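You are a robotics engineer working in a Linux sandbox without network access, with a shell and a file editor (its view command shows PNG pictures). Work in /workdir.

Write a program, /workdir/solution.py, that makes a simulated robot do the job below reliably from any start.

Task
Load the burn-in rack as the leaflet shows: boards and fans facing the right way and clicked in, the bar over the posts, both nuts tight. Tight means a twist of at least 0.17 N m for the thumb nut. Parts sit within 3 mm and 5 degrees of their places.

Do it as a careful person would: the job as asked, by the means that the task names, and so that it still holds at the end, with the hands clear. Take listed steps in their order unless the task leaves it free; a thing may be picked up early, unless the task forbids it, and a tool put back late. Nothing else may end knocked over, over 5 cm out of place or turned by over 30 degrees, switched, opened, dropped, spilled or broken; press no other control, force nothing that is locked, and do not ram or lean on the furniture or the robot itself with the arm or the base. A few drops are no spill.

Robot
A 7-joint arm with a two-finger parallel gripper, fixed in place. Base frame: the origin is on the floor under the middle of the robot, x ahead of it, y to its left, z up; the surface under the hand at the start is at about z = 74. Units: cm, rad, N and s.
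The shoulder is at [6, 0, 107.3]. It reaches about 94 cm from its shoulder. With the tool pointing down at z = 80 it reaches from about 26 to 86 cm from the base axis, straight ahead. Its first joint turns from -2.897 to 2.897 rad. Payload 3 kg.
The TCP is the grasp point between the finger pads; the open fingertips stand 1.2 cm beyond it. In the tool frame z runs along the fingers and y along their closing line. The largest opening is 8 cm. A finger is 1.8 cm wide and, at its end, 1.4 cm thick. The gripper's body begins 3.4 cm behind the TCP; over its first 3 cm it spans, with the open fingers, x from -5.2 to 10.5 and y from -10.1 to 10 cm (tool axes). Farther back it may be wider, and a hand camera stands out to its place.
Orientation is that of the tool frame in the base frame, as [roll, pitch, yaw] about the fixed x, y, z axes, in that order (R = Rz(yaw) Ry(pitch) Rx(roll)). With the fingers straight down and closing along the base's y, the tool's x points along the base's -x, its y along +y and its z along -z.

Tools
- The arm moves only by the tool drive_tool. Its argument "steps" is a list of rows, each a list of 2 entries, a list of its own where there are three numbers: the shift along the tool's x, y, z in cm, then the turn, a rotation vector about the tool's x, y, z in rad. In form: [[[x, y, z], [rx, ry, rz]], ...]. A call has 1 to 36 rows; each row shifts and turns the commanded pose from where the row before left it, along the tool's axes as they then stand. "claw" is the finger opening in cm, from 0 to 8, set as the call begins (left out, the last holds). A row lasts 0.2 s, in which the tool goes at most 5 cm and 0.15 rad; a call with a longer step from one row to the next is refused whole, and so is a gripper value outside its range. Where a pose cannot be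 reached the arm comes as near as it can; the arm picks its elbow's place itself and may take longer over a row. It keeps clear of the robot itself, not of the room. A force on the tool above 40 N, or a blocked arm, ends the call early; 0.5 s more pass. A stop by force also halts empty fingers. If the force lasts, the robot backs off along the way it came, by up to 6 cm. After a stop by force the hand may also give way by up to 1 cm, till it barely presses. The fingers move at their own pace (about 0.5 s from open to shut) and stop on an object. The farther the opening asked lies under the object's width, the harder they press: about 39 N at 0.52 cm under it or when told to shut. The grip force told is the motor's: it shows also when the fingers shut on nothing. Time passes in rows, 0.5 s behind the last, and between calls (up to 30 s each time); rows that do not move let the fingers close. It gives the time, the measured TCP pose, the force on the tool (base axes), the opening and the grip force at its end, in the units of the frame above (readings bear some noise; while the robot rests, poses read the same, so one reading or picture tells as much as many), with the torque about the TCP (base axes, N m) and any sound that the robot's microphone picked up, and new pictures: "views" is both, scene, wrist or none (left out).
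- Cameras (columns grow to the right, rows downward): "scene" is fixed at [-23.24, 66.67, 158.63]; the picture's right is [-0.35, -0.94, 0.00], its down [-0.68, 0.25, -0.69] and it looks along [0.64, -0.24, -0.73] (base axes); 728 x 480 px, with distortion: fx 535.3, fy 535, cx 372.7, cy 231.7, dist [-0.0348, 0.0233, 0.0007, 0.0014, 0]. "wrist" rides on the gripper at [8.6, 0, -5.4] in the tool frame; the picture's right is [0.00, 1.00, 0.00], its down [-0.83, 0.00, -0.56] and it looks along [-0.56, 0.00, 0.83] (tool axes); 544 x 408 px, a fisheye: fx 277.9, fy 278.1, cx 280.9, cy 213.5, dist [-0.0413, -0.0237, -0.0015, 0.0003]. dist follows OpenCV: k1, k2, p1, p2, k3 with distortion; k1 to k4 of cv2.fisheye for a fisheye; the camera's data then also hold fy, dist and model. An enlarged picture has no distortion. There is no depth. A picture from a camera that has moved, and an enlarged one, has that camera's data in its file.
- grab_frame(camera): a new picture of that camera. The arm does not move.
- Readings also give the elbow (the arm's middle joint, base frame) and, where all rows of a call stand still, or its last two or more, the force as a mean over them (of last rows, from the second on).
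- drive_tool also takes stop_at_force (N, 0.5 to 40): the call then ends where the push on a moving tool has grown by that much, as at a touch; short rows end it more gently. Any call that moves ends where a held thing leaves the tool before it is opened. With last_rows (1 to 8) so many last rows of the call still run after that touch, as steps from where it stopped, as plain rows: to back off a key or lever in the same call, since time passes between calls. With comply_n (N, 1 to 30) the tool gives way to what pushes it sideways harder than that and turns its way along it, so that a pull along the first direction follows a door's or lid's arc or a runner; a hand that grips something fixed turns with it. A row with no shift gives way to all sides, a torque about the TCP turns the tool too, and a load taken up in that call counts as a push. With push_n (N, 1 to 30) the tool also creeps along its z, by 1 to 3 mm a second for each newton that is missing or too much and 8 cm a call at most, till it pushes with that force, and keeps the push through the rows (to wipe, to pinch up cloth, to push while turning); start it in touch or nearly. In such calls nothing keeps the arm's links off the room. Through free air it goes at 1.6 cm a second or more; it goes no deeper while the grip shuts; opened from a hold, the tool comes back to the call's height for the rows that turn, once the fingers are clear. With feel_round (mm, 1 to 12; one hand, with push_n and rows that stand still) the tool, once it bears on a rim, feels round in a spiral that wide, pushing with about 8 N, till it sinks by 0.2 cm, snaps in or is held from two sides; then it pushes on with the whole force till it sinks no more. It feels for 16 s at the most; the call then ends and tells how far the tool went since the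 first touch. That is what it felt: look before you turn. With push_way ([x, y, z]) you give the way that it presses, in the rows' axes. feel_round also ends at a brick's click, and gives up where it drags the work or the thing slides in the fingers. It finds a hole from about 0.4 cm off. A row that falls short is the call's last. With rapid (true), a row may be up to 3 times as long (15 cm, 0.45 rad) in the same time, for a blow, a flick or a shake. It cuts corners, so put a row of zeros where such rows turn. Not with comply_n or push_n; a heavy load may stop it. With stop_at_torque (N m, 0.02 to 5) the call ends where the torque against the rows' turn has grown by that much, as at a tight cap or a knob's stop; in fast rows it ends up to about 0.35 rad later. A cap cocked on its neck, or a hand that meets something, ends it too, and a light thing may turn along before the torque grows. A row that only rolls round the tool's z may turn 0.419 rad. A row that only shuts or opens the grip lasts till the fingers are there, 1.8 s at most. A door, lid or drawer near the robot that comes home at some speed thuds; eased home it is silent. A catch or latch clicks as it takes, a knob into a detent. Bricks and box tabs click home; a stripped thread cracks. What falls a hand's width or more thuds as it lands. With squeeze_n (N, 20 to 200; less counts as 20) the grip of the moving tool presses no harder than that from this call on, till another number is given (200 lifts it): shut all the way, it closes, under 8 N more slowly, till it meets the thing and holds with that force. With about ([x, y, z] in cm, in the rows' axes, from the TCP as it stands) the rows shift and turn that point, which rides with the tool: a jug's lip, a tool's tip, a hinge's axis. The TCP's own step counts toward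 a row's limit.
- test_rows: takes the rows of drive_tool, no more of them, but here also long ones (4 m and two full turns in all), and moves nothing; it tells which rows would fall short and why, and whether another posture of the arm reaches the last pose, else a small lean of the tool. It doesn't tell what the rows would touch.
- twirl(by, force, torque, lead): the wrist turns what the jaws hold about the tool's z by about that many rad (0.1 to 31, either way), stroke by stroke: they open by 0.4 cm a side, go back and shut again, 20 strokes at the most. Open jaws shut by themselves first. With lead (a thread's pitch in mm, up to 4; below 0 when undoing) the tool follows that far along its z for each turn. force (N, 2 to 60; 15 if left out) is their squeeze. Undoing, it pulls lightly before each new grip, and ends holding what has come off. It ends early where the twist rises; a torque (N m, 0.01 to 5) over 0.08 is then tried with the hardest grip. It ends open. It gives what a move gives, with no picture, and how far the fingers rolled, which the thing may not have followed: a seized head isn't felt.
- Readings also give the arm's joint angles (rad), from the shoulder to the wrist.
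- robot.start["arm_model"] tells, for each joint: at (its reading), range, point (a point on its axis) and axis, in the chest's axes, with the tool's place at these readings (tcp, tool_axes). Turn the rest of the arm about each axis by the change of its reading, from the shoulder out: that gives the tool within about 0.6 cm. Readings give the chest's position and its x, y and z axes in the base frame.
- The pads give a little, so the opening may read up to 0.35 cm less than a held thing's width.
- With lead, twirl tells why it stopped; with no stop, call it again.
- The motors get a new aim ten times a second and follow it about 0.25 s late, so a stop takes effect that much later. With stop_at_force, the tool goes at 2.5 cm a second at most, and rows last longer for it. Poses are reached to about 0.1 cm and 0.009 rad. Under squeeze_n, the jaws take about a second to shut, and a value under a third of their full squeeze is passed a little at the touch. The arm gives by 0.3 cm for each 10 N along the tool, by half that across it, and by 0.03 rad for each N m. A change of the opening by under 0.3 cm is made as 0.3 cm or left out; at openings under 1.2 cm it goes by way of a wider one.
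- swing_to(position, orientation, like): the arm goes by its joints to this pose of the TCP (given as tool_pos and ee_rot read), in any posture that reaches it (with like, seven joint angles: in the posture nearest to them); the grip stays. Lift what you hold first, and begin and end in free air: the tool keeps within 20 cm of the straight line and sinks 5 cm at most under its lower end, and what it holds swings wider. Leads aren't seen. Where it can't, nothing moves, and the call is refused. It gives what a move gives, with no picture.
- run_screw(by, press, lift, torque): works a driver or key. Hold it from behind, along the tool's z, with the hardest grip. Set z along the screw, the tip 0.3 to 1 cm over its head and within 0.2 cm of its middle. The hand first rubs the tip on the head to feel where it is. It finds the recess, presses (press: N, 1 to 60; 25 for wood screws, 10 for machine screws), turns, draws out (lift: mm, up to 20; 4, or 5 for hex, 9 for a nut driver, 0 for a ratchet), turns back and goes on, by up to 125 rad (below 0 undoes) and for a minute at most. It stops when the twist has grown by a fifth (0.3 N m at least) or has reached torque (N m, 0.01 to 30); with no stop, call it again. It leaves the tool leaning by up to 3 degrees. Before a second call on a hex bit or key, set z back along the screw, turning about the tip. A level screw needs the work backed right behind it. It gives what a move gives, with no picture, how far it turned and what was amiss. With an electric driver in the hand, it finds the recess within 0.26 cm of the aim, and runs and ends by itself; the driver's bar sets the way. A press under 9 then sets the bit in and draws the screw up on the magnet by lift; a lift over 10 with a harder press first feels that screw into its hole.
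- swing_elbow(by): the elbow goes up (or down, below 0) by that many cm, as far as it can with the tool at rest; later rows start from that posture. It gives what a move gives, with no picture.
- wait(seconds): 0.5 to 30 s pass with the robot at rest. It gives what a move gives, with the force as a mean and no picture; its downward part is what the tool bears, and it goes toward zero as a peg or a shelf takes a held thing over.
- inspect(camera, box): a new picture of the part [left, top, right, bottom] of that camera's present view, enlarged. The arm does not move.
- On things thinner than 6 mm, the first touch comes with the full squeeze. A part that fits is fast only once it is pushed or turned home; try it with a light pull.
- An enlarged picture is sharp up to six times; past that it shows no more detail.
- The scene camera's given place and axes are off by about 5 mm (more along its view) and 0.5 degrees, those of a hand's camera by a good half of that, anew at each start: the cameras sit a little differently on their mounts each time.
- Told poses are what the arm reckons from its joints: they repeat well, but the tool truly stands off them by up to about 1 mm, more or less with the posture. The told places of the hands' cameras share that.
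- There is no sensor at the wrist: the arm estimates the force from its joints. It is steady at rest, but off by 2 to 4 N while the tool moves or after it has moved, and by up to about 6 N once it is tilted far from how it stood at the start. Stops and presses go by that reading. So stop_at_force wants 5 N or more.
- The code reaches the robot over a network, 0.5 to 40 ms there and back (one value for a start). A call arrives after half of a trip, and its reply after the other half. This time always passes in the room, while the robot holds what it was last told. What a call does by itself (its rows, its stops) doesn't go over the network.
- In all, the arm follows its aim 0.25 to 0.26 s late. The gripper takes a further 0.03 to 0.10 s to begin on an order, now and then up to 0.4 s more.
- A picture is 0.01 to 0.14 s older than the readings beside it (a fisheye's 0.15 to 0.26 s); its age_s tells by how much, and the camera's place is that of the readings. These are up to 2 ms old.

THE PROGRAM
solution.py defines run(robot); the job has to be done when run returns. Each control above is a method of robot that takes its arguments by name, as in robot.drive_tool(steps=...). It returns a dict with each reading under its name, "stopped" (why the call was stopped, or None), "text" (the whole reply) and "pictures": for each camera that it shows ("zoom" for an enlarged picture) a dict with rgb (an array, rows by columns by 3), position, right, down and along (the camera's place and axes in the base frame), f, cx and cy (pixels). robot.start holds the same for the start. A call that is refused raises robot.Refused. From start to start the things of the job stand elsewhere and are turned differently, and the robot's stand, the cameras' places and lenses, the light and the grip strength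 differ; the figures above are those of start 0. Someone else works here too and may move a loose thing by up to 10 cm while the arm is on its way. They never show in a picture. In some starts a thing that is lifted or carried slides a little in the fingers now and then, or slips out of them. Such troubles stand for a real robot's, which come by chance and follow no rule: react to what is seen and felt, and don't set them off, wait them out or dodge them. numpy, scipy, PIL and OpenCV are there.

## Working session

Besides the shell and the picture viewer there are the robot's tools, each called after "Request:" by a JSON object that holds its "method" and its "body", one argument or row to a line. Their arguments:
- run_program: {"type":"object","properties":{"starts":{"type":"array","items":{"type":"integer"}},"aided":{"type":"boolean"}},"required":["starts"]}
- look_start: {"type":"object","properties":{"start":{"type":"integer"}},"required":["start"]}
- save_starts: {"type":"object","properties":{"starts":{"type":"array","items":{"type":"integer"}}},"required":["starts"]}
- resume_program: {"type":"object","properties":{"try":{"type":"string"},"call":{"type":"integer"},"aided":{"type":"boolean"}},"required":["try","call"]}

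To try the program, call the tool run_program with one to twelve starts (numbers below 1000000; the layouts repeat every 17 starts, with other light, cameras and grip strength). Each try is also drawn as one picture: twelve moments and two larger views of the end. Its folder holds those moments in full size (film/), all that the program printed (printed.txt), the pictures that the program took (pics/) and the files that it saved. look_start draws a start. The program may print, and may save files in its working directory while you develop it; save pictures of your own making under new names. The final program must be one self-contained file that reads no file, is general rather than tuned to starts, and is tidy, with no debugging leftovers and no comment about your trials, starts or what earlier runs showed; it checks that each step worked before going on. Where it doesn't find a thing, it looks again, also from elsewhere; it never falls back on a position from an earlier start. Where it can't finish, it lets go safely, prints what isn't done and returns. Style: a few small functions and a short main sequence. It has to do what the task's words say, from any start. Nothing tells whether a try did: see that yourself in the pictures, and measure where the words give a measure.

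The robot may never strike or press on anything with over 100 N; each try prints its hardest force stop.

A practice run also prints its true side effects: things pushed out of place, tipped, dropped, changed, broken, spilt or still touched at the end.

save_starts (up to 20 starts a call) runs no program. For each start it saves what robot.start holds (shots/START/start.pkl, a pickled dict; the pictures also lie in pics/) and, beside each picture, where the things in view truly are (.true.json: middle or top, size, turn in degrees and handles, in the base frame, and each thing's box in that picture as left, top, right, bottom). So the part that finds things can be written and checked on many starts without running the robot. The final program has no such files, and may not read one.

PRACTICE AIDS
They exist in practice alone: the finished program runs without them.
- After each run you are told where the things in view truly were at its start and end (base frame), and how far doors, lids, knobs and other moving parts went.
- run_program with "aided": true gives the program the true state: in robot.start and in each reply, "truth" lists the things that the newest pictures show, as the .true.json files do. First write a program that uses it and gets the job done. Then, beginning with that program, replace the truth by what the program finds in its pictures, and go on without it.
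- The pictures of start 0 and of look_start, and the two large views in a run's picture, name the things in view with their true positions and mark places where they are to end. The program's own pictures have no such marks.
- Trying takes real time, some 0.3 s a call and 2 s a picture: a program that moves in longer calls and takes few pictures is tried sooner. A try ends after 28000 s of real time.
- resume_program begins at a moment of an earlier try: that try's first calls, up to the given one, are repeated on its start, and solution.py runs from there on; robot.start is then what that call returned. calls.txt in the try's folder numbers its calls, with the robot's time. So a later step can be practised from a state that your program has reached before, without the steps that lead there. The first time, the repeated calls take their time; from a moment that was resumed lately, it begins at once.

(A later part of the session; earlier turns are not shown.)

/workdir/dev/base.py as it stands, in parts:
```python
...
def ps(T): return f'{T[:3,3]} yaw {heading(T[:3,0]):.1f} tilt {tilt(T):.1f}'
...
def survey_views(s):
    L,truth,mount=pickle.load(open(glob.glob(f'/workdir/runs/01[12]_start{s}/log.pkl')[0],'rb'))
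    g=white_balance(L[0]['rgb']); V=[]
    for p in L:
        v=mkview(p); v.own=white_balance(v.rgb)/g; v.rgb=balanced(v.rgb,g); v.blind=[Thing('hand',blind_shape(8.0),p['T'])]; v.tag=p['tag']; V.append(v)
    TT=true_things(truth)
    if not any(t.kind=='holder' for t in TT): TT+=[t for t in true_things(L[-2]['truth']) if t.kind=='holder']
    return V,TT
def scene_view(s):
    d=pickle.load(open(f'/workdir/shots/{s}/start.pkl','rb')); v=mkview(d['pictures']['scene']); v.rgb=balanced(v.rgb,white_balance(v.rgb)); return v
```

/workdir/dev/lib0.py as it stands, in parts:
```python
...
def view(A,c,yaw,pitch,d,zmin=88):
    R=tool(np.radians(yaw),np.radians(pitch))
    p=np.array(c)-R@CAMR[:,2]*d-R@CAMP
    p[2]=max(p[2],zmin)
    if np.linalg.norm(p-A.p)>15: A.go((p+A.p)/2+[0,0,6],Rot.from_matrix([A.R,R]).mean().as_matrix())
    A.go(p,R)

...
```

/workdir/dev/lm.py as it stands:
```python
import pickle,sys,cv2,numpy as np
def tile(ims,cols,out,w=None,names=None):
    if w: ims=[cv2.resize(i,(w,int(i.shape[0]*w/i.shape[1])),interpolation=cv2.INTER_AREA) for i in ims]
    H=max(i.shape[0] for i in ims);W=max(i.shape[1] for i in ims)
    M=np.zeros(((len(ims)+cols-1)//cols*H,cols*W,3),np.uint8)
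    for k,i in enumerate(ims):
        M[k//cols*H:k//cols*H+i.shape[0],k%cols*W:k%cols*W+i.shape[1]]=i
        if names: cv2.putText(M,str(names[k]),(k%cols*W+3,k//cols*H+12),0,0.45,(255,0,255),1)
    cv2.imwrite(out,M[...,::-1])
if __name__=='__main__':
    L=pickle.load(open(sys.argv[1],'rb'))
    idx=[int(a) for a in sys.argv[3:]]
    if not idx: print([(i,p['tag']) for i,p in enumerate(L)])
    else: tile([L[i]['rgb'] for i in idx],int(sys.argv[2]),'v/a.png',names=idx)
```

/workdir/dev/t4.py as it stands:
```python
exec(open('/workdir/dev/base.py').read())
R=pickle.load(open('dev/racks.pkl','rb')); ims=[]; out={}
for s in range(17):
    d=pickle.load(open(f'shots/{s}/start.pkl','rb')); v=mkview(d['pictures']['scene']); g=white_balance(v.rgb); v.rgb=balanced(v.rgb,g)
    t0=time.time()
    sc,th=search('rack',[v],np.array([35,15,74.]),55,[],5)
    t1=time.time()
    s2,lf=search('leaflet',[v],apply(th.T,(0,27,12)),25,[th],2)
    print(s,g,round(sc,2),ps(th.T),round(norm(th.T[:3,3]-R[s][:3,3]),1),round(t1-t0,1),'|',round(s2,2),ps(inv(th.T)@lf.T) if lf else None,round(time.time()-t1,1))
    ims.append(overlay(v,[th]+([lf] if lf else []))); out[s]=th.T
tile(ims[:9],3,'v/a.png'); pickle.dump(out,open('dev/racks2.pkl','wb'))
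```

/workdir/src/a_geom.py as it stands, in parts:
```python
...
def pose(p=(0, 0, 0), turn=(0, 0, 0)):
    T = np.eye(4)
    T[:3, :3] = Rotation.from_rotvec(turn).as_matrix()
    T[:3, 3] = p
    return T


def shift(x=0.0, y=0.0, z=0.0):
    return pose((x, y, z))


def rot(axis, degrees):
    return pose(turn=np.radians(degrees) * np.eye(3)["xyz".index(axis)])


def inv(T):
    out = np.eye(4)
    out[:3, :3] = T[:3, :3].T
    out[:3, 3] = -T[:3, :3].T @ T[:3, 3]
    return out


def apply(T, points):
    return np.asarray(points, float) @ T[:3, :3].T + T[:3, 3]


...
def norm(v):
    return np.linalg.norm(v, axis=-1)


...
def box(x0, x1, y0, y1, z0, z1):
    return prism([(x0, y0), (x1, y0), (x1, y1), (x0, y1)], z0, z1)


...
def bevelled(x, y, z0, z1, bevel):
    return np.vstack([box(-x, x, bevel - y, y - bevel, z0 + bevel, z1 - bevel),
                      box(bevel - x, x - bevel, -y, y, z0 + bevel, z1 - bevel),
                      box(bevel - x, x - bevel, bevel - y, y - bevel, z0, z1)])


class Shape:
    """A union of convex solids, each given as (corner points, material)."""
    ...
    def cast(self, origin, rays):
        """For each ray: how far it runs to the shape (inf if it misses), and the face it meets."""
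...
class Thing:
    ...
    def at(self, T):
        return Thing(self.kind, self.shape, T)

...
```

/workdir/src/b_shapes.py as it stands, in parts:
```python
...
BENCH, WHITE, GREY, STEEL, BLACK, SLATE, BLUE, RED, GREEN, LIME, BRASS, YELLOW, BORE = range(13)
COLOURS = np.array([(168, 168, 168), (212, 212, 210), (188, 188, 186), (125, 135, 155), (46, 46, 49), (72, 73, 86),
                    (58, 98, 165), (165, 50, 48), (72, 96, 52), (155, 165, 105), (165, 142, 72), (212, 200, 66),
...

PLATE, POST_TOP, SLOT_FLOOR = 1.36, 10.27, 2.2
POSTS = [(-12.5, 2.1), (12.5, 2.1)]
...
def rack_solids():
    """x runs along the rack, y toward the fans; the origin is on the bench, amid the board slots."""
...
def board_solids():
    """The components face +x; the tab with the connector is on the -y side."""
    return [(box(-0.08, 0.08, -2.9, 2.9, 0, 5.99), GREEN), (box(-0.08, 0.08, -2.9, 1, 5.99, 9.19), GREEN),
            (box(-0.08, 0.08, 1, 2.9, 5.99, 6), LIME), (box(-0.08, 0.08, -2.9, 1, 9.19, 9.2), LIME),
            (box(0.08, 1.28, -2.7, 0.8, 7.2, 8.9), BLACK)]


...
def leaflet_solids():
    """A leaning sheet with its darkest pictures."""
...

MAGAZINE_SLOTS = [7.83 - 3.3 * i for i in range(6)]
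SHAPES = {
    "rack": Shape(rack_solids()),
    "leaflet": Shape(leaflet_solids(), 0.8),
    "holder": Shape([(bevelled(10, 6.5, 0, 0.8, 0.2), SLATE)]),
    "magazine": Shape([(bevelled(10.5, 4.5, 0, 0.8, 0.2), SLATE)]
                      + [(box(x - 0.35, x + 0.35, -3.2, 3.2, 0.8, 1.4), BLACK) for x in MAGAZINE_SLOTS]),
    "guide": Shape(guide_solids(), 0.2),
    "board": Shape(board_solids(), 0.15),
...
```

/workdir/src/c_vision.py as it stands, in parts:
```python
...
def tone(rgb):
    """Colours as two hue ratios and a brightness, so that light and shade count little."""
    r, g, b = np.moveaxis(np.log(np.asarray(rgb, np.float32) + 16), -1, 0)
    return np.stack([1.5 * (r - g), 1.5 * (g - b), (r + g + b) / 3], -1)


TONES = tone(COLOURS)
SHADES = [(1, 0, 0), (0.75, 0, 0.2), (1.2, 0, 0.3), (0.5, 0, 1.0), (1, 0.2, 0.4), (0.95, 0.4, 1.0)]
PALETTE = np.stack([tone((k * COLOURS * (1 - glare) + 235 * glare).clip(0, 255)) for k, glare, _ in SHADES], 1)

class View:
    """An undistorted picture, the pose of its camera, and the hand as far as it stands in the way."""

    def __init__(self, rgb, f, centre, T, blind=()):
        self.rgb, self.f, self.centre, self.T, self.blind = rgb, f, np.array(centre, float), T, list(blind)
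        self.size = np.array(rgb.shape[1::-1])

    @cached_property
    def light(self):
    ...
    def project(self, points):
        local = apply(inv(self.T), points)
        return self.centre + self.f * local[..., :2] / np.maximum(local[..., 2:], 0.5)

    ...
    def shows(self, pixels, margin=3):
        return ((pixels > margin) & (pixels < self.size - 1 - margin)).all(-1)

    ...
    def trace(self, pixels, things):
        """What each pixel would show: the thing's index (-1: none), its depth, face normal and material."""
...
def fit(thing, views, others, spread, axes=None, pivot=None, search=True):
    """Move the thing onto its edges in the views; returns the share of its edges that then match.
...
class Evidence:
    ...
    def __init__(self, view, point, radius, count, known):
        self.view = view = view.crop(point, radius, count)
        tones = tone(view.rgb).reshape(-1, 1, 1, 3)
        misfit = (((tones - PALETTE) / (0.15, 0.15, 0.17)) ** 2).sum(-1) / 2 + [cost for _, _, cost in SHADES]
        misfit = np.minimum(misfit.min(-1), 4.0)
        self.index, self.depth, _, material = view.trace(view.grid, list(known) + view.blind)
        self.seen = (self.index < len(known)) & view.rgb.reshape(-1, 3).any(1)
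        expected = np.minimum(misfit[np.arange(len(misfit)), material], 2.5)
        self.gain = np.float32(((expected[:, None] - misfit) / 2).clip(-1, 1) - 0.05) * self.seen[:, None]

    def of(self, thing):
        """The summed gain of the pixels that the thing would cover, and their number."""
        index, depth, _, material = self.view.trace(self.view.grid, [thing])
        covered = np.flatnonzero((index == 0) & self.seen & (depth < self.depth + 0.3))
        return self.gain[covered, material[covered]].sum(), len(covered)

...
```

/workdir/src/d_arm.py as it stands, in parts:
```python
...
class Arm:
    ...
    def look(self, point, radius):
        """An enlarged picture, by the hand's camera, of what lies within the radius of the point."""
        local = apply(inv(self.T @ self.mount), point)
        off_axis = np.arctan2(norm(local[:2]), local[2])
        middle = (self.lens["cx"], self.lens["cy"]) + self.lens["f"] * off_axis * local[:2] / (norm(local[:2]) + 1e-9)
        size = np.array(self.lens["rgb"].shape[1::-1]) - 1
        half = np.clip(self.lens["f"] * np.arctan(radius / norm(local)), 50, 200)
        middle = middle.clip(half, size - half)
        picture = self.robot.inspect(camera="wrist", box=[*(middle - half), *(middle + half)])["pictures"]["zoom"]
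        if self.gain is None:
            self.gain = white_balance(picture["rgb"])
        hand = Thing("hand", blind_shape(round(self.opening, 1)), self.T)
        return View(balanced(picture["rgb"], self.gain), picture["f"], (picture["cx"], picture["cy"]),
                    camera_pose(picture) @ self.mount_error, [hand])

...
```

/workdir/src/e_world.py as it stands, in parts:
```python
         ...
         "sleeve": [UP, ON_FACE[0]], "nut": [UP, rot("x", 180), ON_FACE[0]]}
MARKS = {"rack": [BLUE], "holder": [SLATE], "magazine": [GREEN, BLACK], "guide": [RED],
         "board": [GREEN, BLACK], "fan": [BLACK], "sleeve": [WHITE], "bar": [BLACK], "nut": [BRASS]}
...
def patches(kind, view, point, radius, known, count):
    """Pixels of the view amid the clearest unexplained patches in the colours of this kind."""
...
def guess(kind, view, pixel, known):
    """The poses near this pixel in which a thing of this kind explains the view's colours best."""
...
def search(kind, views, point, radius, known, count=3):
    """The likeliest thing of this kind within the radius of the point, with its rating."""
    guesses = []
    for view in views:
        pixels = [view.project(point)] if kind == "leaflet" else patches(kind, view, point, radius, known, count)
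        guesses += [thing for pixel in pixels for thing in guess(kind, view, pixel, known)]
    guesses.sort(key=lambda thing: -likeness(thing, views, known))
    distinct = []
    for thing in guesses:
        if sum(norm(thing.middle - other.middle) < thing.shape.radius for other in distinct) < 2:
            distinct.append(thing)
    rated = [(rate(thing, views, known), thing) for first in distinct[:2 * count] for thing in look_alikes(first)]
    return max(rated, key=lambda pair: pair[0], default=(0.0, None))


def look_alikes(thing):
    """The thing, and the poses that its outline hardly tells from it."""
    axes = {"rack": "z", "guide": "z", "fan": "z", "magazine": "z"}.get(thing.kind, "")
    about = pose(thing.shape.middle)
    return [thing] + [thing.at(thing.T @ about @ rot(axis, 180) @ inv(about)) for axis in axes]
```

View /workdir/v/a.png

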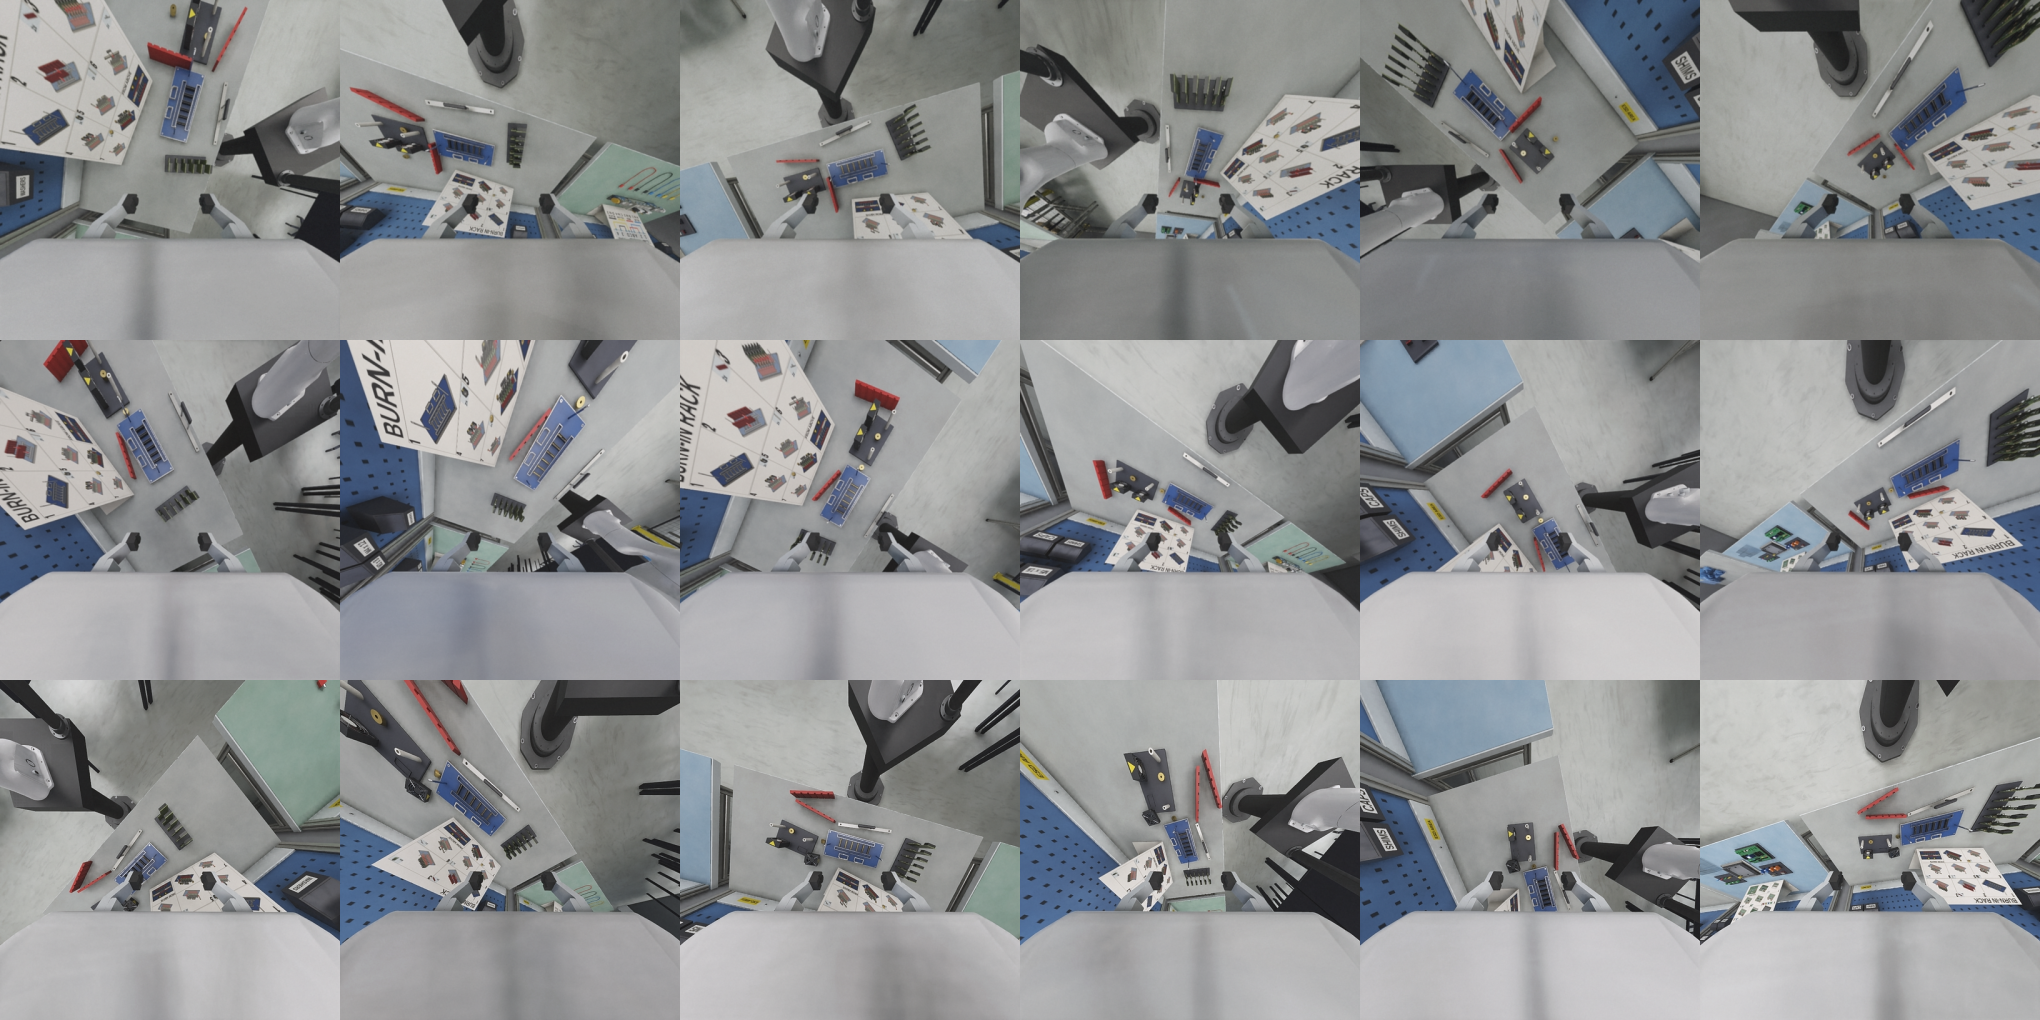

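```bash
cd /workdir && cat > dev/t6.py <<'E'
exec(open('/workdir/dev/base.py').read())
from collections import defaultdict
R=pickle.load(open('dev/racks.pkl','rb')); D=defaultdict(list)
NAMES='BENCH WHITE GREY STEEL BLACK SLATE BLUE RED GREEN LIME BRASS YELLOW BORE'.split()
def collect(v,things,cam,which=None):
    for k,t in enumerate(things):
        if getattr(t,'tilt',0)>5 or (which and t.kind not in which): continue
        if not v.shows(v.project(t.middle),20): continue
        t2=t.at(t.T.copy()); oth=[x for x in things if x is not t]
        sh=fit(t2,[v],oth,[.6,.6,.1,.5,.5,1.5])
        if sh<.55: continue
        px=v.project(t2.corners); lo=np.maximum(px.min(0)-6,0).astype(int); hi=np.minimum(px.max(0)+6,v.size-1).astype(int)
        g=np.mgrid[lo[1]:hi[1]+1,lo[0]:hi[0]+1][::-1]; sh_=g.shape[1:]; g=g.reshape(2,-1).T
        i,d,n,m=v.trace(g,[t2]+oth+v.blind); c=v.rgb[g[:,1],g[:,0]]
        for mm in np.unique(m[i==0]):
            k=cv2.erode(np.uint8((i==0)&(m==mm)).reshape(sh_),np.ones((3,3))).ravel()>0
            if k.sum()>3: D[(t.kind,NAMES[mm],cam)].append(c[k][np.random.randint(k.sum(),size=60)])
        k=cv2.erode(np.uint8(i<0).reshape(sh_),np.ones((3,3))).ravel()>0
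        if k.sum()>3: D[('all','BENCH',cam)].append(c[k][np.random.randint(k.sum(),size=20)])
for s in range(17):
    V,TT=survey_views(s); rack=Thing('rack',SHAPES['rack'],R[s].copy())
    collect(scene_view(s),[rack]+TT,'scene',['rack'])
    rack=rack.at(rack.T.copy()); sh=fit(rack,V,TT,[1,1,.1,.1,.1,1]); print(s,round(sh,2),ps(rack.T))
    for v in V[:6:1]: collect(v,[rack]+TT,'wrist')
pickle.dump(dict(D),open('dev/col.pkl','wb'))
for k in sorted(D):
    c=np.vstack(D[k]); t=tone(c); print(k,len(D[k]),np.median(c,0),'tone',*[np.percentile(t[:,j],[10,50,90]) for j in range(3)],'pal',TONES[NAMES.index(k[1])])
E
time python dev/t6.py
```

```text
0 0.53 [44.78 51.04 73.98] yaw -45.1 tilt 0.0
1 0.65 [40.65 47.78 74.07] yaw -44.6 tilt 0.0
2 0.66 [40.12 40.72 73.94] yaw -45.3 tilt 0.0
3 0.57 [37.12 36.64 74.05] yaw -44.7 tilt 0.0
4 0.67 [44.14 37.42 74.01] yaw -44.9 tilt 0.0
5 0.6 [48.13 47.13 73.95] yaw -44.6 tilt 0.0
6 0.7 [37.18 36.84 73.91] yaw -45.1 tilt 0.0
7 0.63 [43.89 43.71 73.96] yaw -44.9 tilt 0.0
8 0.61 [62.64 -9.62 73.83] yaw -90.1 tilt 0.0
9 0.66 [40.25 40.64 73.98] yaw -44.9 tilt 0.0
10 0.57 [44.52 29.31 73.96] yaw -44.5 tilt 0.0
11 0.64 [47.67 33.16 73.95] yaw -45.2 tilt 0.0
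12 0.65 [67.23  5.32 74.03] yaw -89.6 tilt 0.0
13 0.64 [54.86 40.63 74.04] yaw -44.9 tilt 0.0
14 0.69 [51.4  43.91 74.  ] yaw -45.0 tilt 0.0
15 0.63 [47.34 47.62 73.82] yaw -45.0 tilt 0.0
16 0.67 [44.23 51.23 73.95] yaw -45.2 tilt 0.0
('all', 'BENCH', 'scene') 17 [166. 165. 165.] tone [-0.02  0.01  0.04] [-0.02  0.    0.03] [4.96 5.2  5.26] pal [0.   0.   5.21]
('all', 'BENCH', 'wrist') 1269 [151. 151. 150.] tone [-0.02  0.    0.03] [-0.04  0.    0.03] [4.46 5.12 5.23] pal [0.   0.   5.21]
('bar', 'BLACK', 'wrist') 97 [79. 79. 82.] tone [-0.02  0.01  0.04] [-0.08 -0.04  0.  ] [4.28 4.56 4.77] pal [ 0.   -0.07  4.14]
('bar', 'BORE', 'wrist') 5 [81. 80. 75.] tone [0.   0.02 0.05] [0.03 0.05 0.09] [4.11 4.55 4.75] pal [0.05 0.07 4.47]
('bar', 'GREY', 'wrist') 101 [187. 184. 183.] tone [0.   0.02 0.05] [-0.02  0.01  0.04] [4.98 5.3  5.44] pal [0.   0.01 5.31]
('board', 'BLACK', 'wrist') 419 [63. 64. 61.] tone [-0.06 -0.02  0.03] [-0.02  0.04  0.14] [3.96 4.36 4.72] pal [ 0.   -0.07  4.14]
('board', 'GREEN', 'wrist') 319 [50. 53. 44.] tone [-0.1  -0.05  0.01] [0.09 0.2  0.32] [3.92 4.17 4.61] pal [-0.36  0.75  4.47]
('fan', 'BLACK', 'wrist') 149 [62. 61. 61.] tone [-0.03  0.01  0.06] [-0.08 -0.03  0.05] [3.93 4.35 4.61] pal [ 0.   -0.07  4.14]
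('fan', 'GREY', 'wrist') 14 [173.5 169.  168. ] tone [0.01 0.04 0.05] [0.   0.01 0.02] [5.13 5.23 5.32] pal [0.   0.01 5.31]
('fan', 'YELLOW', 'wrist') 92 [204. 192.  82.] tone [0.07 0.09 0.1 ] [0.89 1.12 1.34] [5.03 5.11 5.21] pal [0.08 1.45 5.07]
('guide', 'RED', 'wrist') 183 [145.  70.  69.] tone [0.68 0.88 1.12] [-0.02  0.03  0.06] [4.2  4.66 4.91] pal [1.51 0.05 4.52]
('holder', 'SLATE', 'wrist') 96 [75. 75. 82.] tone [-0.03  0.    0.03] [-0.14 -0.09 -0.05] [4.33 4.54 4.72] pal [-0.02 -0.2   4.53]
('nut', 'BRASS', 'wrist') 130 [179.  163.5 120. ] tone [0.05 0.11 0.16] [0.18 0.38 0.54] [4.61 5.12 5.43] pal [0.2  0.88 4.91]
('rack', 'BLACK', 'scene') 17 [30. 32. 38.] tone [-0.1  -0.03  0.  ] [-0.26 -0.18 -0.12] [3.83 3.9  4.01] pal [ 0.   -0.07  4.14]
('rack', 'BLACK', 'wrist') 62 [36. 37. 45.] tone [-0.11 -0.03  0.02] [-0.29 -0.18 -0.08] [3.79 4.01 4.38] pal [ 0.   -0.07  4.14]
('rack', 'BLUE', 'scene') 17 [ 61.  87. 139.] tone [-0.49 -0.41 -0.24] [-0.66 -0.59 -0.47] [4.43 4.68 4.78] pal [-0.65 -0.69  4.75]
('rack', 'BLUE', 'wrist') 95 [ 73.  91. 132.] tone [-0.41 -0.24 -0.09] [-0.6  -0.45 -0.26] [4.5  4.72 4.95] pal [-0.65 -0.69  4.75]
('rack', 'GREY', 'scene') 16 [144.  142.5 145. ] tone [-0.01  0.02  0.04] [-0.04  0.    0.05] [4.81 5.07 5.25] pal [0.   0.01 5.31]
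('rack', 'STEEL', 'scene') 17 [ 89.  96. 118.] tone [-0.36 -0.09  0.02] [-0.6  -0.26 -0.07] [4.39 4.76 5.14] pal [-0.1  -0.19  5.04]
('rack', 'STEEL', 'wrist') 19 [ 69.  76. 100.] tone [-0.4  -0.08  0.03] [-0.65 -0.23 -0.03] [4.27 4.56 5.23] pal [-0.1  -0.19  5.04]
('rack', 'WHITE', 'scene') 16 [140. 141. 148.] tone [-0.03 -0.01  0.03] [-0.12 -0.07 -0.01] [4.82 5.07 5.28] pal [0.   0.01 5.43]
('rack', 'WHITE', 'wrist') 16 [135. 137. 141.] tone [-0.03  0.    0.03] [-0.1  -0.04  0.02] [4.8  5.03 5.31] pal [0.   0.01 5.43]
('sleeve', 'BORE', 'wrist') 3 [84. 82. 77.] tone [0.03 0.05 0.06] [0.04 0.06 0.1 ] [4.32 4.58 4.68] pal [0.05 0.07 4.47]
('sleeve', 'WHITE', 'wrist') 92 [149. 145. 142.] tone [0.01 0.03 0.06] [0.   0.03 0.06] [4.84 5.08 5.24] pal [0.   0.01 5.43]
real	3m0.033s
user	5m50.594s
sys	0m2.237s
```

```bash
cd /workdir && python - <<'E'
s=open('src/b_shapes.py').read()
a=s.index('COLOURS = '); b=s.index('PLATE, POST_TOP')
s=s[:a]+'''COLOURS = np.array([(168, 168, 168), (196, 194, 190), (184, 183, 182), (105, 112, 130), (52, 52, 55), (76, 76, 85),
                    (62, 90, 142), (152, 62, 60), (60, 70, 46), (150, 158, 108), (172, 150, 92), (206, 194, 76),
                    (78, 76, 72)])

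'''+s[b:]
a=s.index('MAGAZINE_SLOTS ='); b=s.index('    "guide": Shape')
s=s[:a]+'''MAGAZINE_SLOTS = [shift(x=7.83 - 3.3 * i, z=0.8) @ rot("y", 4) for i in range(6)]


def magazine_solids(loaded):
    solids = [(bevelled(10.5, 4.5, 0, 0.8, 0.2), SLATE)]
    for slot in MAGAZINE_SLOTS:
        solids.append((box(-0.35, 0.35, -3.2, 3.2, 0.8, 1.4) + (slot[0, 3], 0, 0), BLACK))
        solids += [(apply(slot, points), material) for points, material in board_solids() if loaded]
    return solids


SHAPES = {
    "rack": Shape(rack_solids()),
    "leaflet": Shape(leaflet_solids(), 0.8),
    "holder": Shape([(bevelled(10, 6.5, 0, 0.8, 0.2), SLATE)]),
    "magazine": Shape(magazine_solids(False)),
    "full magazine": Shape(magazine_solids(True)),
'''+s[b:]
open('src/b_shapes.py','w').write(s)

s=open('src/c_vision.py').read()
a=s.index('SHADES = '); b=s.index('class View')
s=s[:a]+'''

def misfit(rgb):
    """How badly each colour suits each material, whose hue may be paler or stronger than usual."""
    tones = tone(rgb).reshape(-1, 1, 3)
    hue, usual = tones[..., :2], np.float32(TONES[:, :2])
    strength = ((hue * usual).sum(-1) / ((usual ** 2).sum(-1) + 1e-6)).clip(0.45, 1.9)[..., None]
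    off_hue = ((hue - strength * usual) ** 2).sum(-1) / (0.1 + 0.08 * norm(usual)) ** 2
    return np.minimum((off_hue + ((tones[..., 2] - TONES[:, 2]) / 0.25) ** 2) / 2, 4.0)


'''+s[b:]
a=s.index('        tones = tone(view.rgb).reshape(-1, 1, 1, 3)'); b=s.index('    def of(self')
s=s[:a]+'''        self.index, self.depth, _, material = view.trace(view.grid, list(known) + view.blind)
        self.seen = (self.index < len(known)) & view.rgb.reshape(-1, 3).any(1)
        costs = misfit(view.rgb)
        expected = np.minimum(costs[np.arange(len(costs)), material], 3.0)
        self.gain = np.float32(((expected[:, None] - costs) / 2).clip(-1, 1) - 0.05) * self.seen[:, None]

'''+s[b:]
open('src/c_vision.py','w').write(s)
s=open('src/d_arm.py').read()
s=s.replace('half = np.clip(self.lens["f"] * np.arctan(radius / norm(local)), 50, 200)','half = np.clip(0.72 * self.lens["f"] * np.arctan(radius / norm(local)), 35, 160)')
open('src/d_arm.py','w').write(s)
s=open('src/e_world.py').read()
s=s.replace('"magazine": [GREEN, BLACK]','"full magazine": [GREEN, BLACK]').replace('"magazine": "z"','"full magazine": "z"')
open('src/e_world.py','w').write(s)
E
python dev/t4.py; python - <<'E'
import pickle
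L=pickle.load(open('/workdir/runs/008_start2/log.pkl','rb'))
import json,glob
for f in sorted(glob.glob('/workdir/runs/008_start2/pics/*.json'))[:3]: print(f,open(f).read()[:600])
print(open('/workdir/runs/008_start2/calls.txt').read()[:900])
for p in L[:6]: print(p['f'],p['cx'],p['cy'])
E
```

```text
0 [0.89 0.91 0.97] 0.75 [45.42 51.11 73.99] yaw -44.8 tilt 0.0 0.0 4.5 | 0.13 [ 57.4  151.95   0.05] yaw -54.2 tilt 0.0 0.2
1 [1.02 0.98 1.01] 0.65 [40.08 46.57 73.99] yaw -44.8 tilt 0.2 0.0 4.7 | 0.28 [-42.8   51.17   0.09] yaw 172.4 tilt 0.3 0.2
2 [0.91 0.86 0.84] 0.73 [42.23 39.7  74.05] yaw -45.0 tilt 0.4 0.1 4.1 | 0.13 [112.84 164.14  -1.23] yaw -64.8 tilt 0.4 0.3
3 [0.86 0.89 0.94] 0.73 [36.39 37.91 73.99] yaw -45.1 tilt 0.3 0.0 4.4 | 0.06 [-84.44 107.21  -0.52] yaw -6.7 tilt 0.3 0.2
4 [0.93 0.94 0.97] 0.72 [45.03 37.31 74.06] yaw -44.5 tilt 0.4 0.1 5.4 | 0.17 [125.11 210.26  -1.5 ] yaw -55.5 tilt 0.4 0.2
5 [0.97 0.97 1.04] 0.69 [47.53 46.64 73.97] yaw -44.9 tilt 0.1 0.0 4.6 | 0.12 [11.82 30.58  0.05] yaw -135.2 tilt 0.0 0.3
6 [1.   1.01 1.08] 0.73 [36.21 36.3  74.07] yaw -45.3 tilt 0.4 0.1 2.7 | 0.11 [141.38 217.35  -1.64] yaw -64.7 tilt 0.4 0.2
7 [0.97 0.93 0.92] 0.67 [43.73 42.58 73.97] yaw -44.7 tilt 0.2 0.0 5.1 | 0.17 [-218.26   84.84    1.  ] yaw -2.4 tilt 0.3 0.3
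8 [1.08 1.01 0.98] 0.72 [63.95 -8.54 74.07] yaw -90.4 tilt 0.7 0.1 3.6 | 0.25 [ 4.85 31.38 -0.11] yaw 3.9 tilt 0.6 0.3
9 [0.93 0.91 0.95] 0.69 [40.49 41.   74.02] yaw -44.9 tilt 0.1 0.0 5.5 | 0.15 [-133.29   58.15   -0.34] yaw 47.5 tilt 0.1 0.3
10 [1.02 0.99 1.01] 0.71 [43.57 29.28 73.93] yaw -44.6 tilt 0.4 0.1 3.8 | 0.07 [-47.74 146.55   0.33] yaw -5.7 tilt 0.4 0.3
11 [0.96 0.98 1.03] 0.73 [48.34 34.08 73.94] yaw -45.2 tilt 0.2 0.1 4.6 | 0.15 [-36.9  138.59   0.35] yaw -12.9 tilt 0.2 0.3
12 [0.96 0.92 0.95] 0.68 [66.27  4.28 73.99] yaw -90.2 tilt 0.3 0.0 5.7 | 0.0 [-365.48  159.31    0.78] yaw 20.2 tilt 0.3 0.2
13 [0.96 0.94 0.99] 0.73 [53.83 41.04 74.04] yaw -44.6 tilt 0.3 0.1 5.0 | 0.04 [ 9.1  19.18 -0.04] yaw 157.2 tilt 0.4 0.3
14 [0.88 0.86 0.89] 0.74 [50.98 43.97 73.93] yaw -44.9 tilt 0.5 0.1 5.0 | 0.1 [-64.18 148.     0.65] yaw -3.3 tilt 0.4 0.3
15 [1.11 1.08 1.14] 0.71 [47.8  46.59 73.95] yaw -44.9 tilt 0.5 0.1 5.4 | 0.06 [-13.02 157.91  -0.1 ] yaw -7.6 tilt 0.5 0.3
16 [0.84 0.87 0.91] 0.71 [44.4  50.54 73.99] yaw -45.2 tilt 0.1 0.0 4.7 | 0.09 [ 37.46 152.45  -0.08] yaw -54.0 tilt 0.1 0.3
/workdir/runs/008_start2/pics/000_scene.json {"position": [-24.59, 78.88, 143.9], "right": [-0.5128, -0.8585, 0.0], "down": [-0.5147, 0.3074, -0.8003], "along": [0.6871, -0.4104, -0.5995], "f": 600.6, "cx": 372.7, "cy": 231.7, "fy": 600.2, "dist": [-0.0348, 0.0233, 0.0007, 0.0014, 0], "model": "radial", "age_s": 0.066}
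/workdir/runs/008_start2/pics/000_wrist.json {"position": [33.18, 24.84, 114.9], "right": [0.0066, 1.0, -0.0009], "down": [0.8279, -0.005, 0.5608], "along": [0.5608, -0.0044, -0.8279], "f": 277.9, "cx": 280.9, "cy": 213.5, "fy": 278.1, "dist": [-0.0413, -0.0237, -0.0015, 0.0003], "model": "fisheye", "age_s": 0.204}
/workdir/runs/008_start2/pics/003_zoom.json {"position": [56.3, 23.76, 97.08], "right": [0.7542, 0.6566, 0.0003], "down": [0.5975, -0.6865, 0.4144], "along": [0.2723, -0.3125, -0.9101], "f": 440.3, "cx": 271.5, "cy": 272.7, "age_s": 0.189}
1 1.7 s drive_tool
2 3.6 s drive_tool
3 3.7 s inspect
4 3.7 s inspect
5 3.7 s inspect
6 3.7 s inspect
7 7.0 s drive_tool
8 7.0 s inspect
9 7.1 s inspect
10 7.1 s inspect
11 7.1 s inspect
12 9.0 s drive_tool
13 9.1 s inspect
14 9.1 s inspect
15 9.1 s inspect
16 9.1 s inspect
17 12.4 s drive_tool
18 12.4 s inspect
19 12.5 s inspect
20 12.5 s inspect
21 12.5 s inspect
22 14.4 s drive_tool
23 16.4 s drive_tool
24 16.4 s inspect
25 16.4 s inspect
26 18.3 s drive_tool
27 18.3 s inspect
28 18.3 s inspect
29 21.7 s drive_tool
30 21.7 s inspect
31 21.7 s inspect
32 25.1 s drive_tool
33 25.1 s inspect
34 25.1 s inspect
35 26.9 s drive_tool
36 28.6 s drive_tool
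37 28.6 s inspect
38 28.6 s inspect
39 28.6 s inspect
40 28.7 s inspect
41 32.0 s drive_tool
42 32.0 s inspect
43 32.0 s inspect
44 32.0 s inspect
45 32.1 s inspect
46 34.0 s drive_tool
47 34.0 s inspect
48 34.0 s inspect
49 34.0 s inspect
5
440.3 271.5 272.7
1061.8 37.4 497.6
920.9 469.5 622.5
1595.8 527.7 219.3
443.2 270.3 275.2
1323.0 -14.9 38.0
```

```bash
cd /workdir && python - <<'E'
s=open('src/e_world.py').read()
s=s.replace('''        pixels = [view.project(point)] if kind == "leaflet" else patches(kind, view, point, radius, known, count)
        guesses += [thing for pixel in pixels for thing in guess(kind, view, pixel, known)]
''','''        for pixel in patches(kind, view, point, radius, known, count):
            guesses += guess(kind, view, pixel, known)
''')
s+='''

def search_leaflet(views, rack):
    """The leaflet behind the rack, by its pictures on white, with its rating."""
    shape, eye = SHAPES["leaflet"], np.array([0, -90.0, 50])
    rays = np.mgrid[-22:22:1.6, 0:1, -2:27:1.2].reshape(3, -1).T - eye
    depth, face = shape.cast(eye, rays)
    hit = np.isfinite(depth)
    points, materials = eye + rays[hit] * depth[hit, None], shape.materials[face[hit]]
    weights = np.where(materials == WHITE, 1, 6)
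    places = [rack.T @ shift(x, y) for x in np.arange(-24, 24, 1.5) for y in np.arange(18, 45, 1.5)]
    turns = [rot("z", yaw) for yaw in range(-48, 49, 4)]
    costs = np.zeros((len(turns), len(places)))
    for view in views:
        table = misfit(cv2.GaussianBlur(view.rgb, (0, 0), 2))
        for row, turn in zip(costs, turns):
            spots = apply(rack.T @ turn, points) + np.array(places)[:, None, :3, 3] - rack.T[:3, 3]
            pixels = view.project(spots).astype(int)
            index = (pixels @ (1, view.size[0])).clip(0, len(table) - 1)
            row += np.where(view.shows(pixels), table[index, materials], 2.5) @ weights
    i, j = np.unravel_index(costs.argmin(), costs.shape)
    leaflet = Thing("leaflet", shape, places[j] @ turns[i])
    return fit(leaflet, views, [rack], [1, 1, 0.3, 0.5, 0.5, 3]), leaflet
'''
open('src/e_world.py','w').write(s)
E
cat > dev/t4.py <<'E'
exec(open('/workdir/dev/base.py').read())
R=pickle.load(open('dev/racks2.pkl','rb')); ims=[]
for s in range(17):
    v=scene_view(s); th=Thing('rack',SHAPES['rack'],R[s]); t1=time.time()
    s2,lf=search_leaflet([v],th); t2=time.time()-t1
    V,TT=survey_views(s); t=th.at(th.T.copy()); fit(t,V,TT,[1,1,.1,.1,.1,1]); s3,l3=search_leaflet(V[::2],t)
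    print(s,round(s2,2),ps(inv(th.T)@lf.T),round(t2,1),'|',round(s3,2),ps(inv(t.T)@l3.T))
E
python dev/t4.py
```

```text
0 0.71 [10.58 25.57  0.1 ] yaw -9.9 tilt 0.3 2.0 | 0.18 [ 0.6  18.74  0.  ] yaw -32.8 tilt 0.1
1 0.23 [-16.71  17.67  -0.03] yaw -35.6 tilt 0.0 1.7 | 0.15 [-14.75  17.67  -0.17] yaw -28.8 tilt 0.1
2 0.66 [-6.8  28.36  0.23] yaw -19.9 tilt 0.4 1.8 | 0.16 [-1.98 18.01 -0.09] yaw -38.9 tilt 0.0
3 0.23 [-11.35  19.35   0.01] yaw -29.9 tilt 0.1 1.8 | 0.24 [-13.5   16.82  -0.09] yaw -26.4 tilt 0.1
4 0.71 [ 8.52 27.99  0.07] yaw -7.8 tilt 0.4 1.9 | 0.17 [-11.22  18.86   0.1 ] yaw -26.5 tilt 0.0
5 0.16 [-13.49  15.8    0.04] yaw -28.3 tilt 0.1 1.8 | 0.17 [-13.14  17.96  -0.05] yaw -37.6 tilt 0.0
6 0.64 [ 7.24 29.87  0.24] yaw -1.7 tilt 0.4 1.8 | 0.18 [-6.96 17.29  0.02] yaw -28.0 tilt 0.0
7 0.18 [ 9.34 18.29  0.  ] yaw -51.5 tilt 0.1 1.8 | 0.13 [ 1.44 18.12  0.06] yaw -29.3 tilt 0.1
8 0.44 [ 5.42 30.78  0.17] yaw 4.3 tilt 0.5 1.5 | 0.18 [-13.15  17.57   0.03] yaw -25.8 tilt 0.0
9 0.49 [-12.3   22.62   0.1 ] yaw 0.9 tilt 0.3 1.8 | 0.23 [-14.58  18.88  -0.01] yaw -19.9 tilt 0.1
10 0.33 [-2.85 19.05  0.08] yaw -33.4 tilt 0.0 1.9 | 0.2 [ 0.02 17.92 -0.17] yaw -28.2 tilt 0.0
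11 0.27 [-10.74  16.96  -0.05] yaw -34.8 tilt 0.1 1.7 | 0.15 [-11.42  18.3   -0.08] yaw -43.9 tilt 0.0
12 0.69 [-5.66 30.1  -0.36] yaw 3.7 tilt 0.4 1.8 | 0.16 [-0.57 18.5   0.21] yaw -26.9 tilt 0.1
13 0.21 [ 7.65 17.83 -0.06] yaw -33.3 tilt 0.1 1.8 | 0.21 [-17.36  17.51   0.04] yaw -25.5 tilt 0.0
14 0.58 [13.34 31.33  0.04] yaw -4.4 tilt 0.3 1.7 | 0.12 [-16.46  17.75  -0.03] yaw -24.4 tilt 0.0
15 0.58 [-12.27  28.27   0.06] yaw -14.6 tilt 0.3 1.7 | 0.23 [-13.35  19.65   0.02] yaw -35.2 tilt 0.1
16 0.75 [ 4.94 33.02  0.06] yaw -3.6 tilt 0.2 1.8 | 0.16 [-0.46 18.48 -0.  ] yaw -25.8 tilt 0.0
```

```bash
cd /workdir && python - <<'E'
s=open('src/e_world.py').read()
a=s.index('def search_leaflet')
s=s[:a]+'''def search_leaflet(views, rack):
    """The leaflet behind the rack, by its pattern of dark pictures on white, with its rating."""
    shape, eye = SHAPES["leaflet"], np.array([0, -90.0, 50])
    rays = np.mgrid[-22:22:1.8, 0:1, -8:27:1.4].reshape(3, -1).T - eye
    depth, face = shape.cast(eye, rays)
    hit = np.isfinite(depth)
    points, pattern = eye + rays[hit] * depth[hit, None], 1.0 * (shape.materials[face[hit]] == WHITE)
    pattern = (pattern - pattern.mean()) / pattern.std()
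    places = np.mgrid[-24:24:1.5, 18:42:1.5, 0:1].reshape(3, -1).T
    turns = [rot("z", yaw) for yaw in range(-44, 45, 4)]
    match = np.zeros((len(turns), len(places)))
    for view in views:
        shade = cv2.GaussianBlur(tone(view.rgb)[..., 2], (0, 0), 0.8 * view.f / norm(rack.middle - view.T[:3, 3]))
        for row, turn in zip(match, turns):
            pixels = np.float32(view.project(apply(rack.T, apply(turn, points) + places[:, None])))
            seen = cv2.remap(shade, pixels[..., 0], pixels[..., 1], cv2.INTER_LINEAR, borderValue=5.0)
            row += seen @ pattern / (seen.std(1) + 0.05)
    i, j = np.unravel_index(match.argmax(), match.shape)
    leaflet = Thing("leaflet", shape, rack.T @ pose(places[j]) @ turns[i])
    return fit(leaflet, views, [rack], [1, 1, 0.3, 0.5, 0.5, 3]), leaflet
'''
open('src/e_world.py','w').write(s)
E
python dev/t4.py
```

```text
0 0.71 [10.58 25.57  0.1 ] yaw -9.9 tilt 0.3 0.9 | 0.71 [11.09 24.59  0.15] yaw -11.3 tilt 0.2
1 0.26 [23.25 18.77  0.03] yaw -42.8 tilt 0.1 0.9 | 0.69 [-11.69  30.95   0.02] yaw -11.0 tilt 0.4
2 0.66 [-6.71 28.41  0.18] yaw -20.1 tilt 0.4 0.9 | 0.56 [-6.19 28.35  0.26] yaw -20.6 tilt 0.3
3 0.51 [-12.71  27.23   0.09] yaw 16.4 tilt 0.4 0.8 | 0.79 [-12.59  26.82   0.05] yaw 17.3 tilt 0.3
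4 0.71 [ 8.52 27.99  0.07] yaw -7.8 tilt 0.4 0.9 | 0.74 [ 8.77 27.67 -0.05] yaw -8.0 tilt 0.5
5 0.5 [10.34 33.19  0.12] yaw 2.8 tilt 0.3 0.9 | 0.72 [ 9.89 32.88  0.03] yaw 4.7 tilt 0.2
6 0.64 [ 7.22 29.87  0.25] yaw -1.7 tilt 0.4 0.9 | 0.72 [ 7.5  29.62 -0.09] yaw -1.8 tilt 0.5
7 0.7 [-0.32 33.39  0.22] yaw -1.4 tilt 0.4 0.8 | 0.76 [-1.36 33.69  0.42] yaw -1.1 tilt 0.3
8 0.44 [ 5.42 30.78  0.17] yaw 4.3 tilt 0.5 0.9 | 0.68 [ 4.89 30.09 -0.26] yaw 5.0 tilt 0.3
9 0.49 [-12.3   22.62   0.1 ] yaw 0.9 tilt 0.3 1.0 | 0.83 [-12.18  22.17   0.4 ] yaw 1.3 tilt 0.3
10 0.64 [ 1.44 24.41  0.12] yaw 4.1 tilt 0.3 0.9 | 0.59 [ 0.88 24.76  0.62] yaw 4.0 tilt 0.4
11 0.67 [-6.23 32.81  0.02] yaw 5.0 tilt 0.3 0.8 | 0.88 [-6.61 32.54 -0.06] yaw 6.1 tilt 0.1
12 0.67 [-5.59 30.12 -0.38] yaw 3.5 tilt 0.4 0.9 | 0.62 [-5.56 30.06  0.68] yaw 4.4 tilt 0.3
13 0.48 [10.74 30.95  0.07] yaw -5.1 tilt 0.3 0.9 | 0.74 [10.47 30.28 -0.2 ] yaw -3.8 tilt 0.2
14 0.57 [13.37 31.35  0.04] yaw -4.5 tilt 0.2 0.9 | 0.9 [13.38 31.12  0.26] yaw -3.2 tilt 0.3
15 0.58 [-12.27  28.27   0.06] yaw -14.6 tilt 0.3 0.8 | 0.79 [-13.2   28.12  -0.01] yaw -13.8 tilt 0.1
16 0.75 [ 4.94 33.02  0.06] yaw -3.6 tilt 0.2 0.8 | 0.81 [ 5.03 33.1   0.23] yaw -4.2 tilt 0.1
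```

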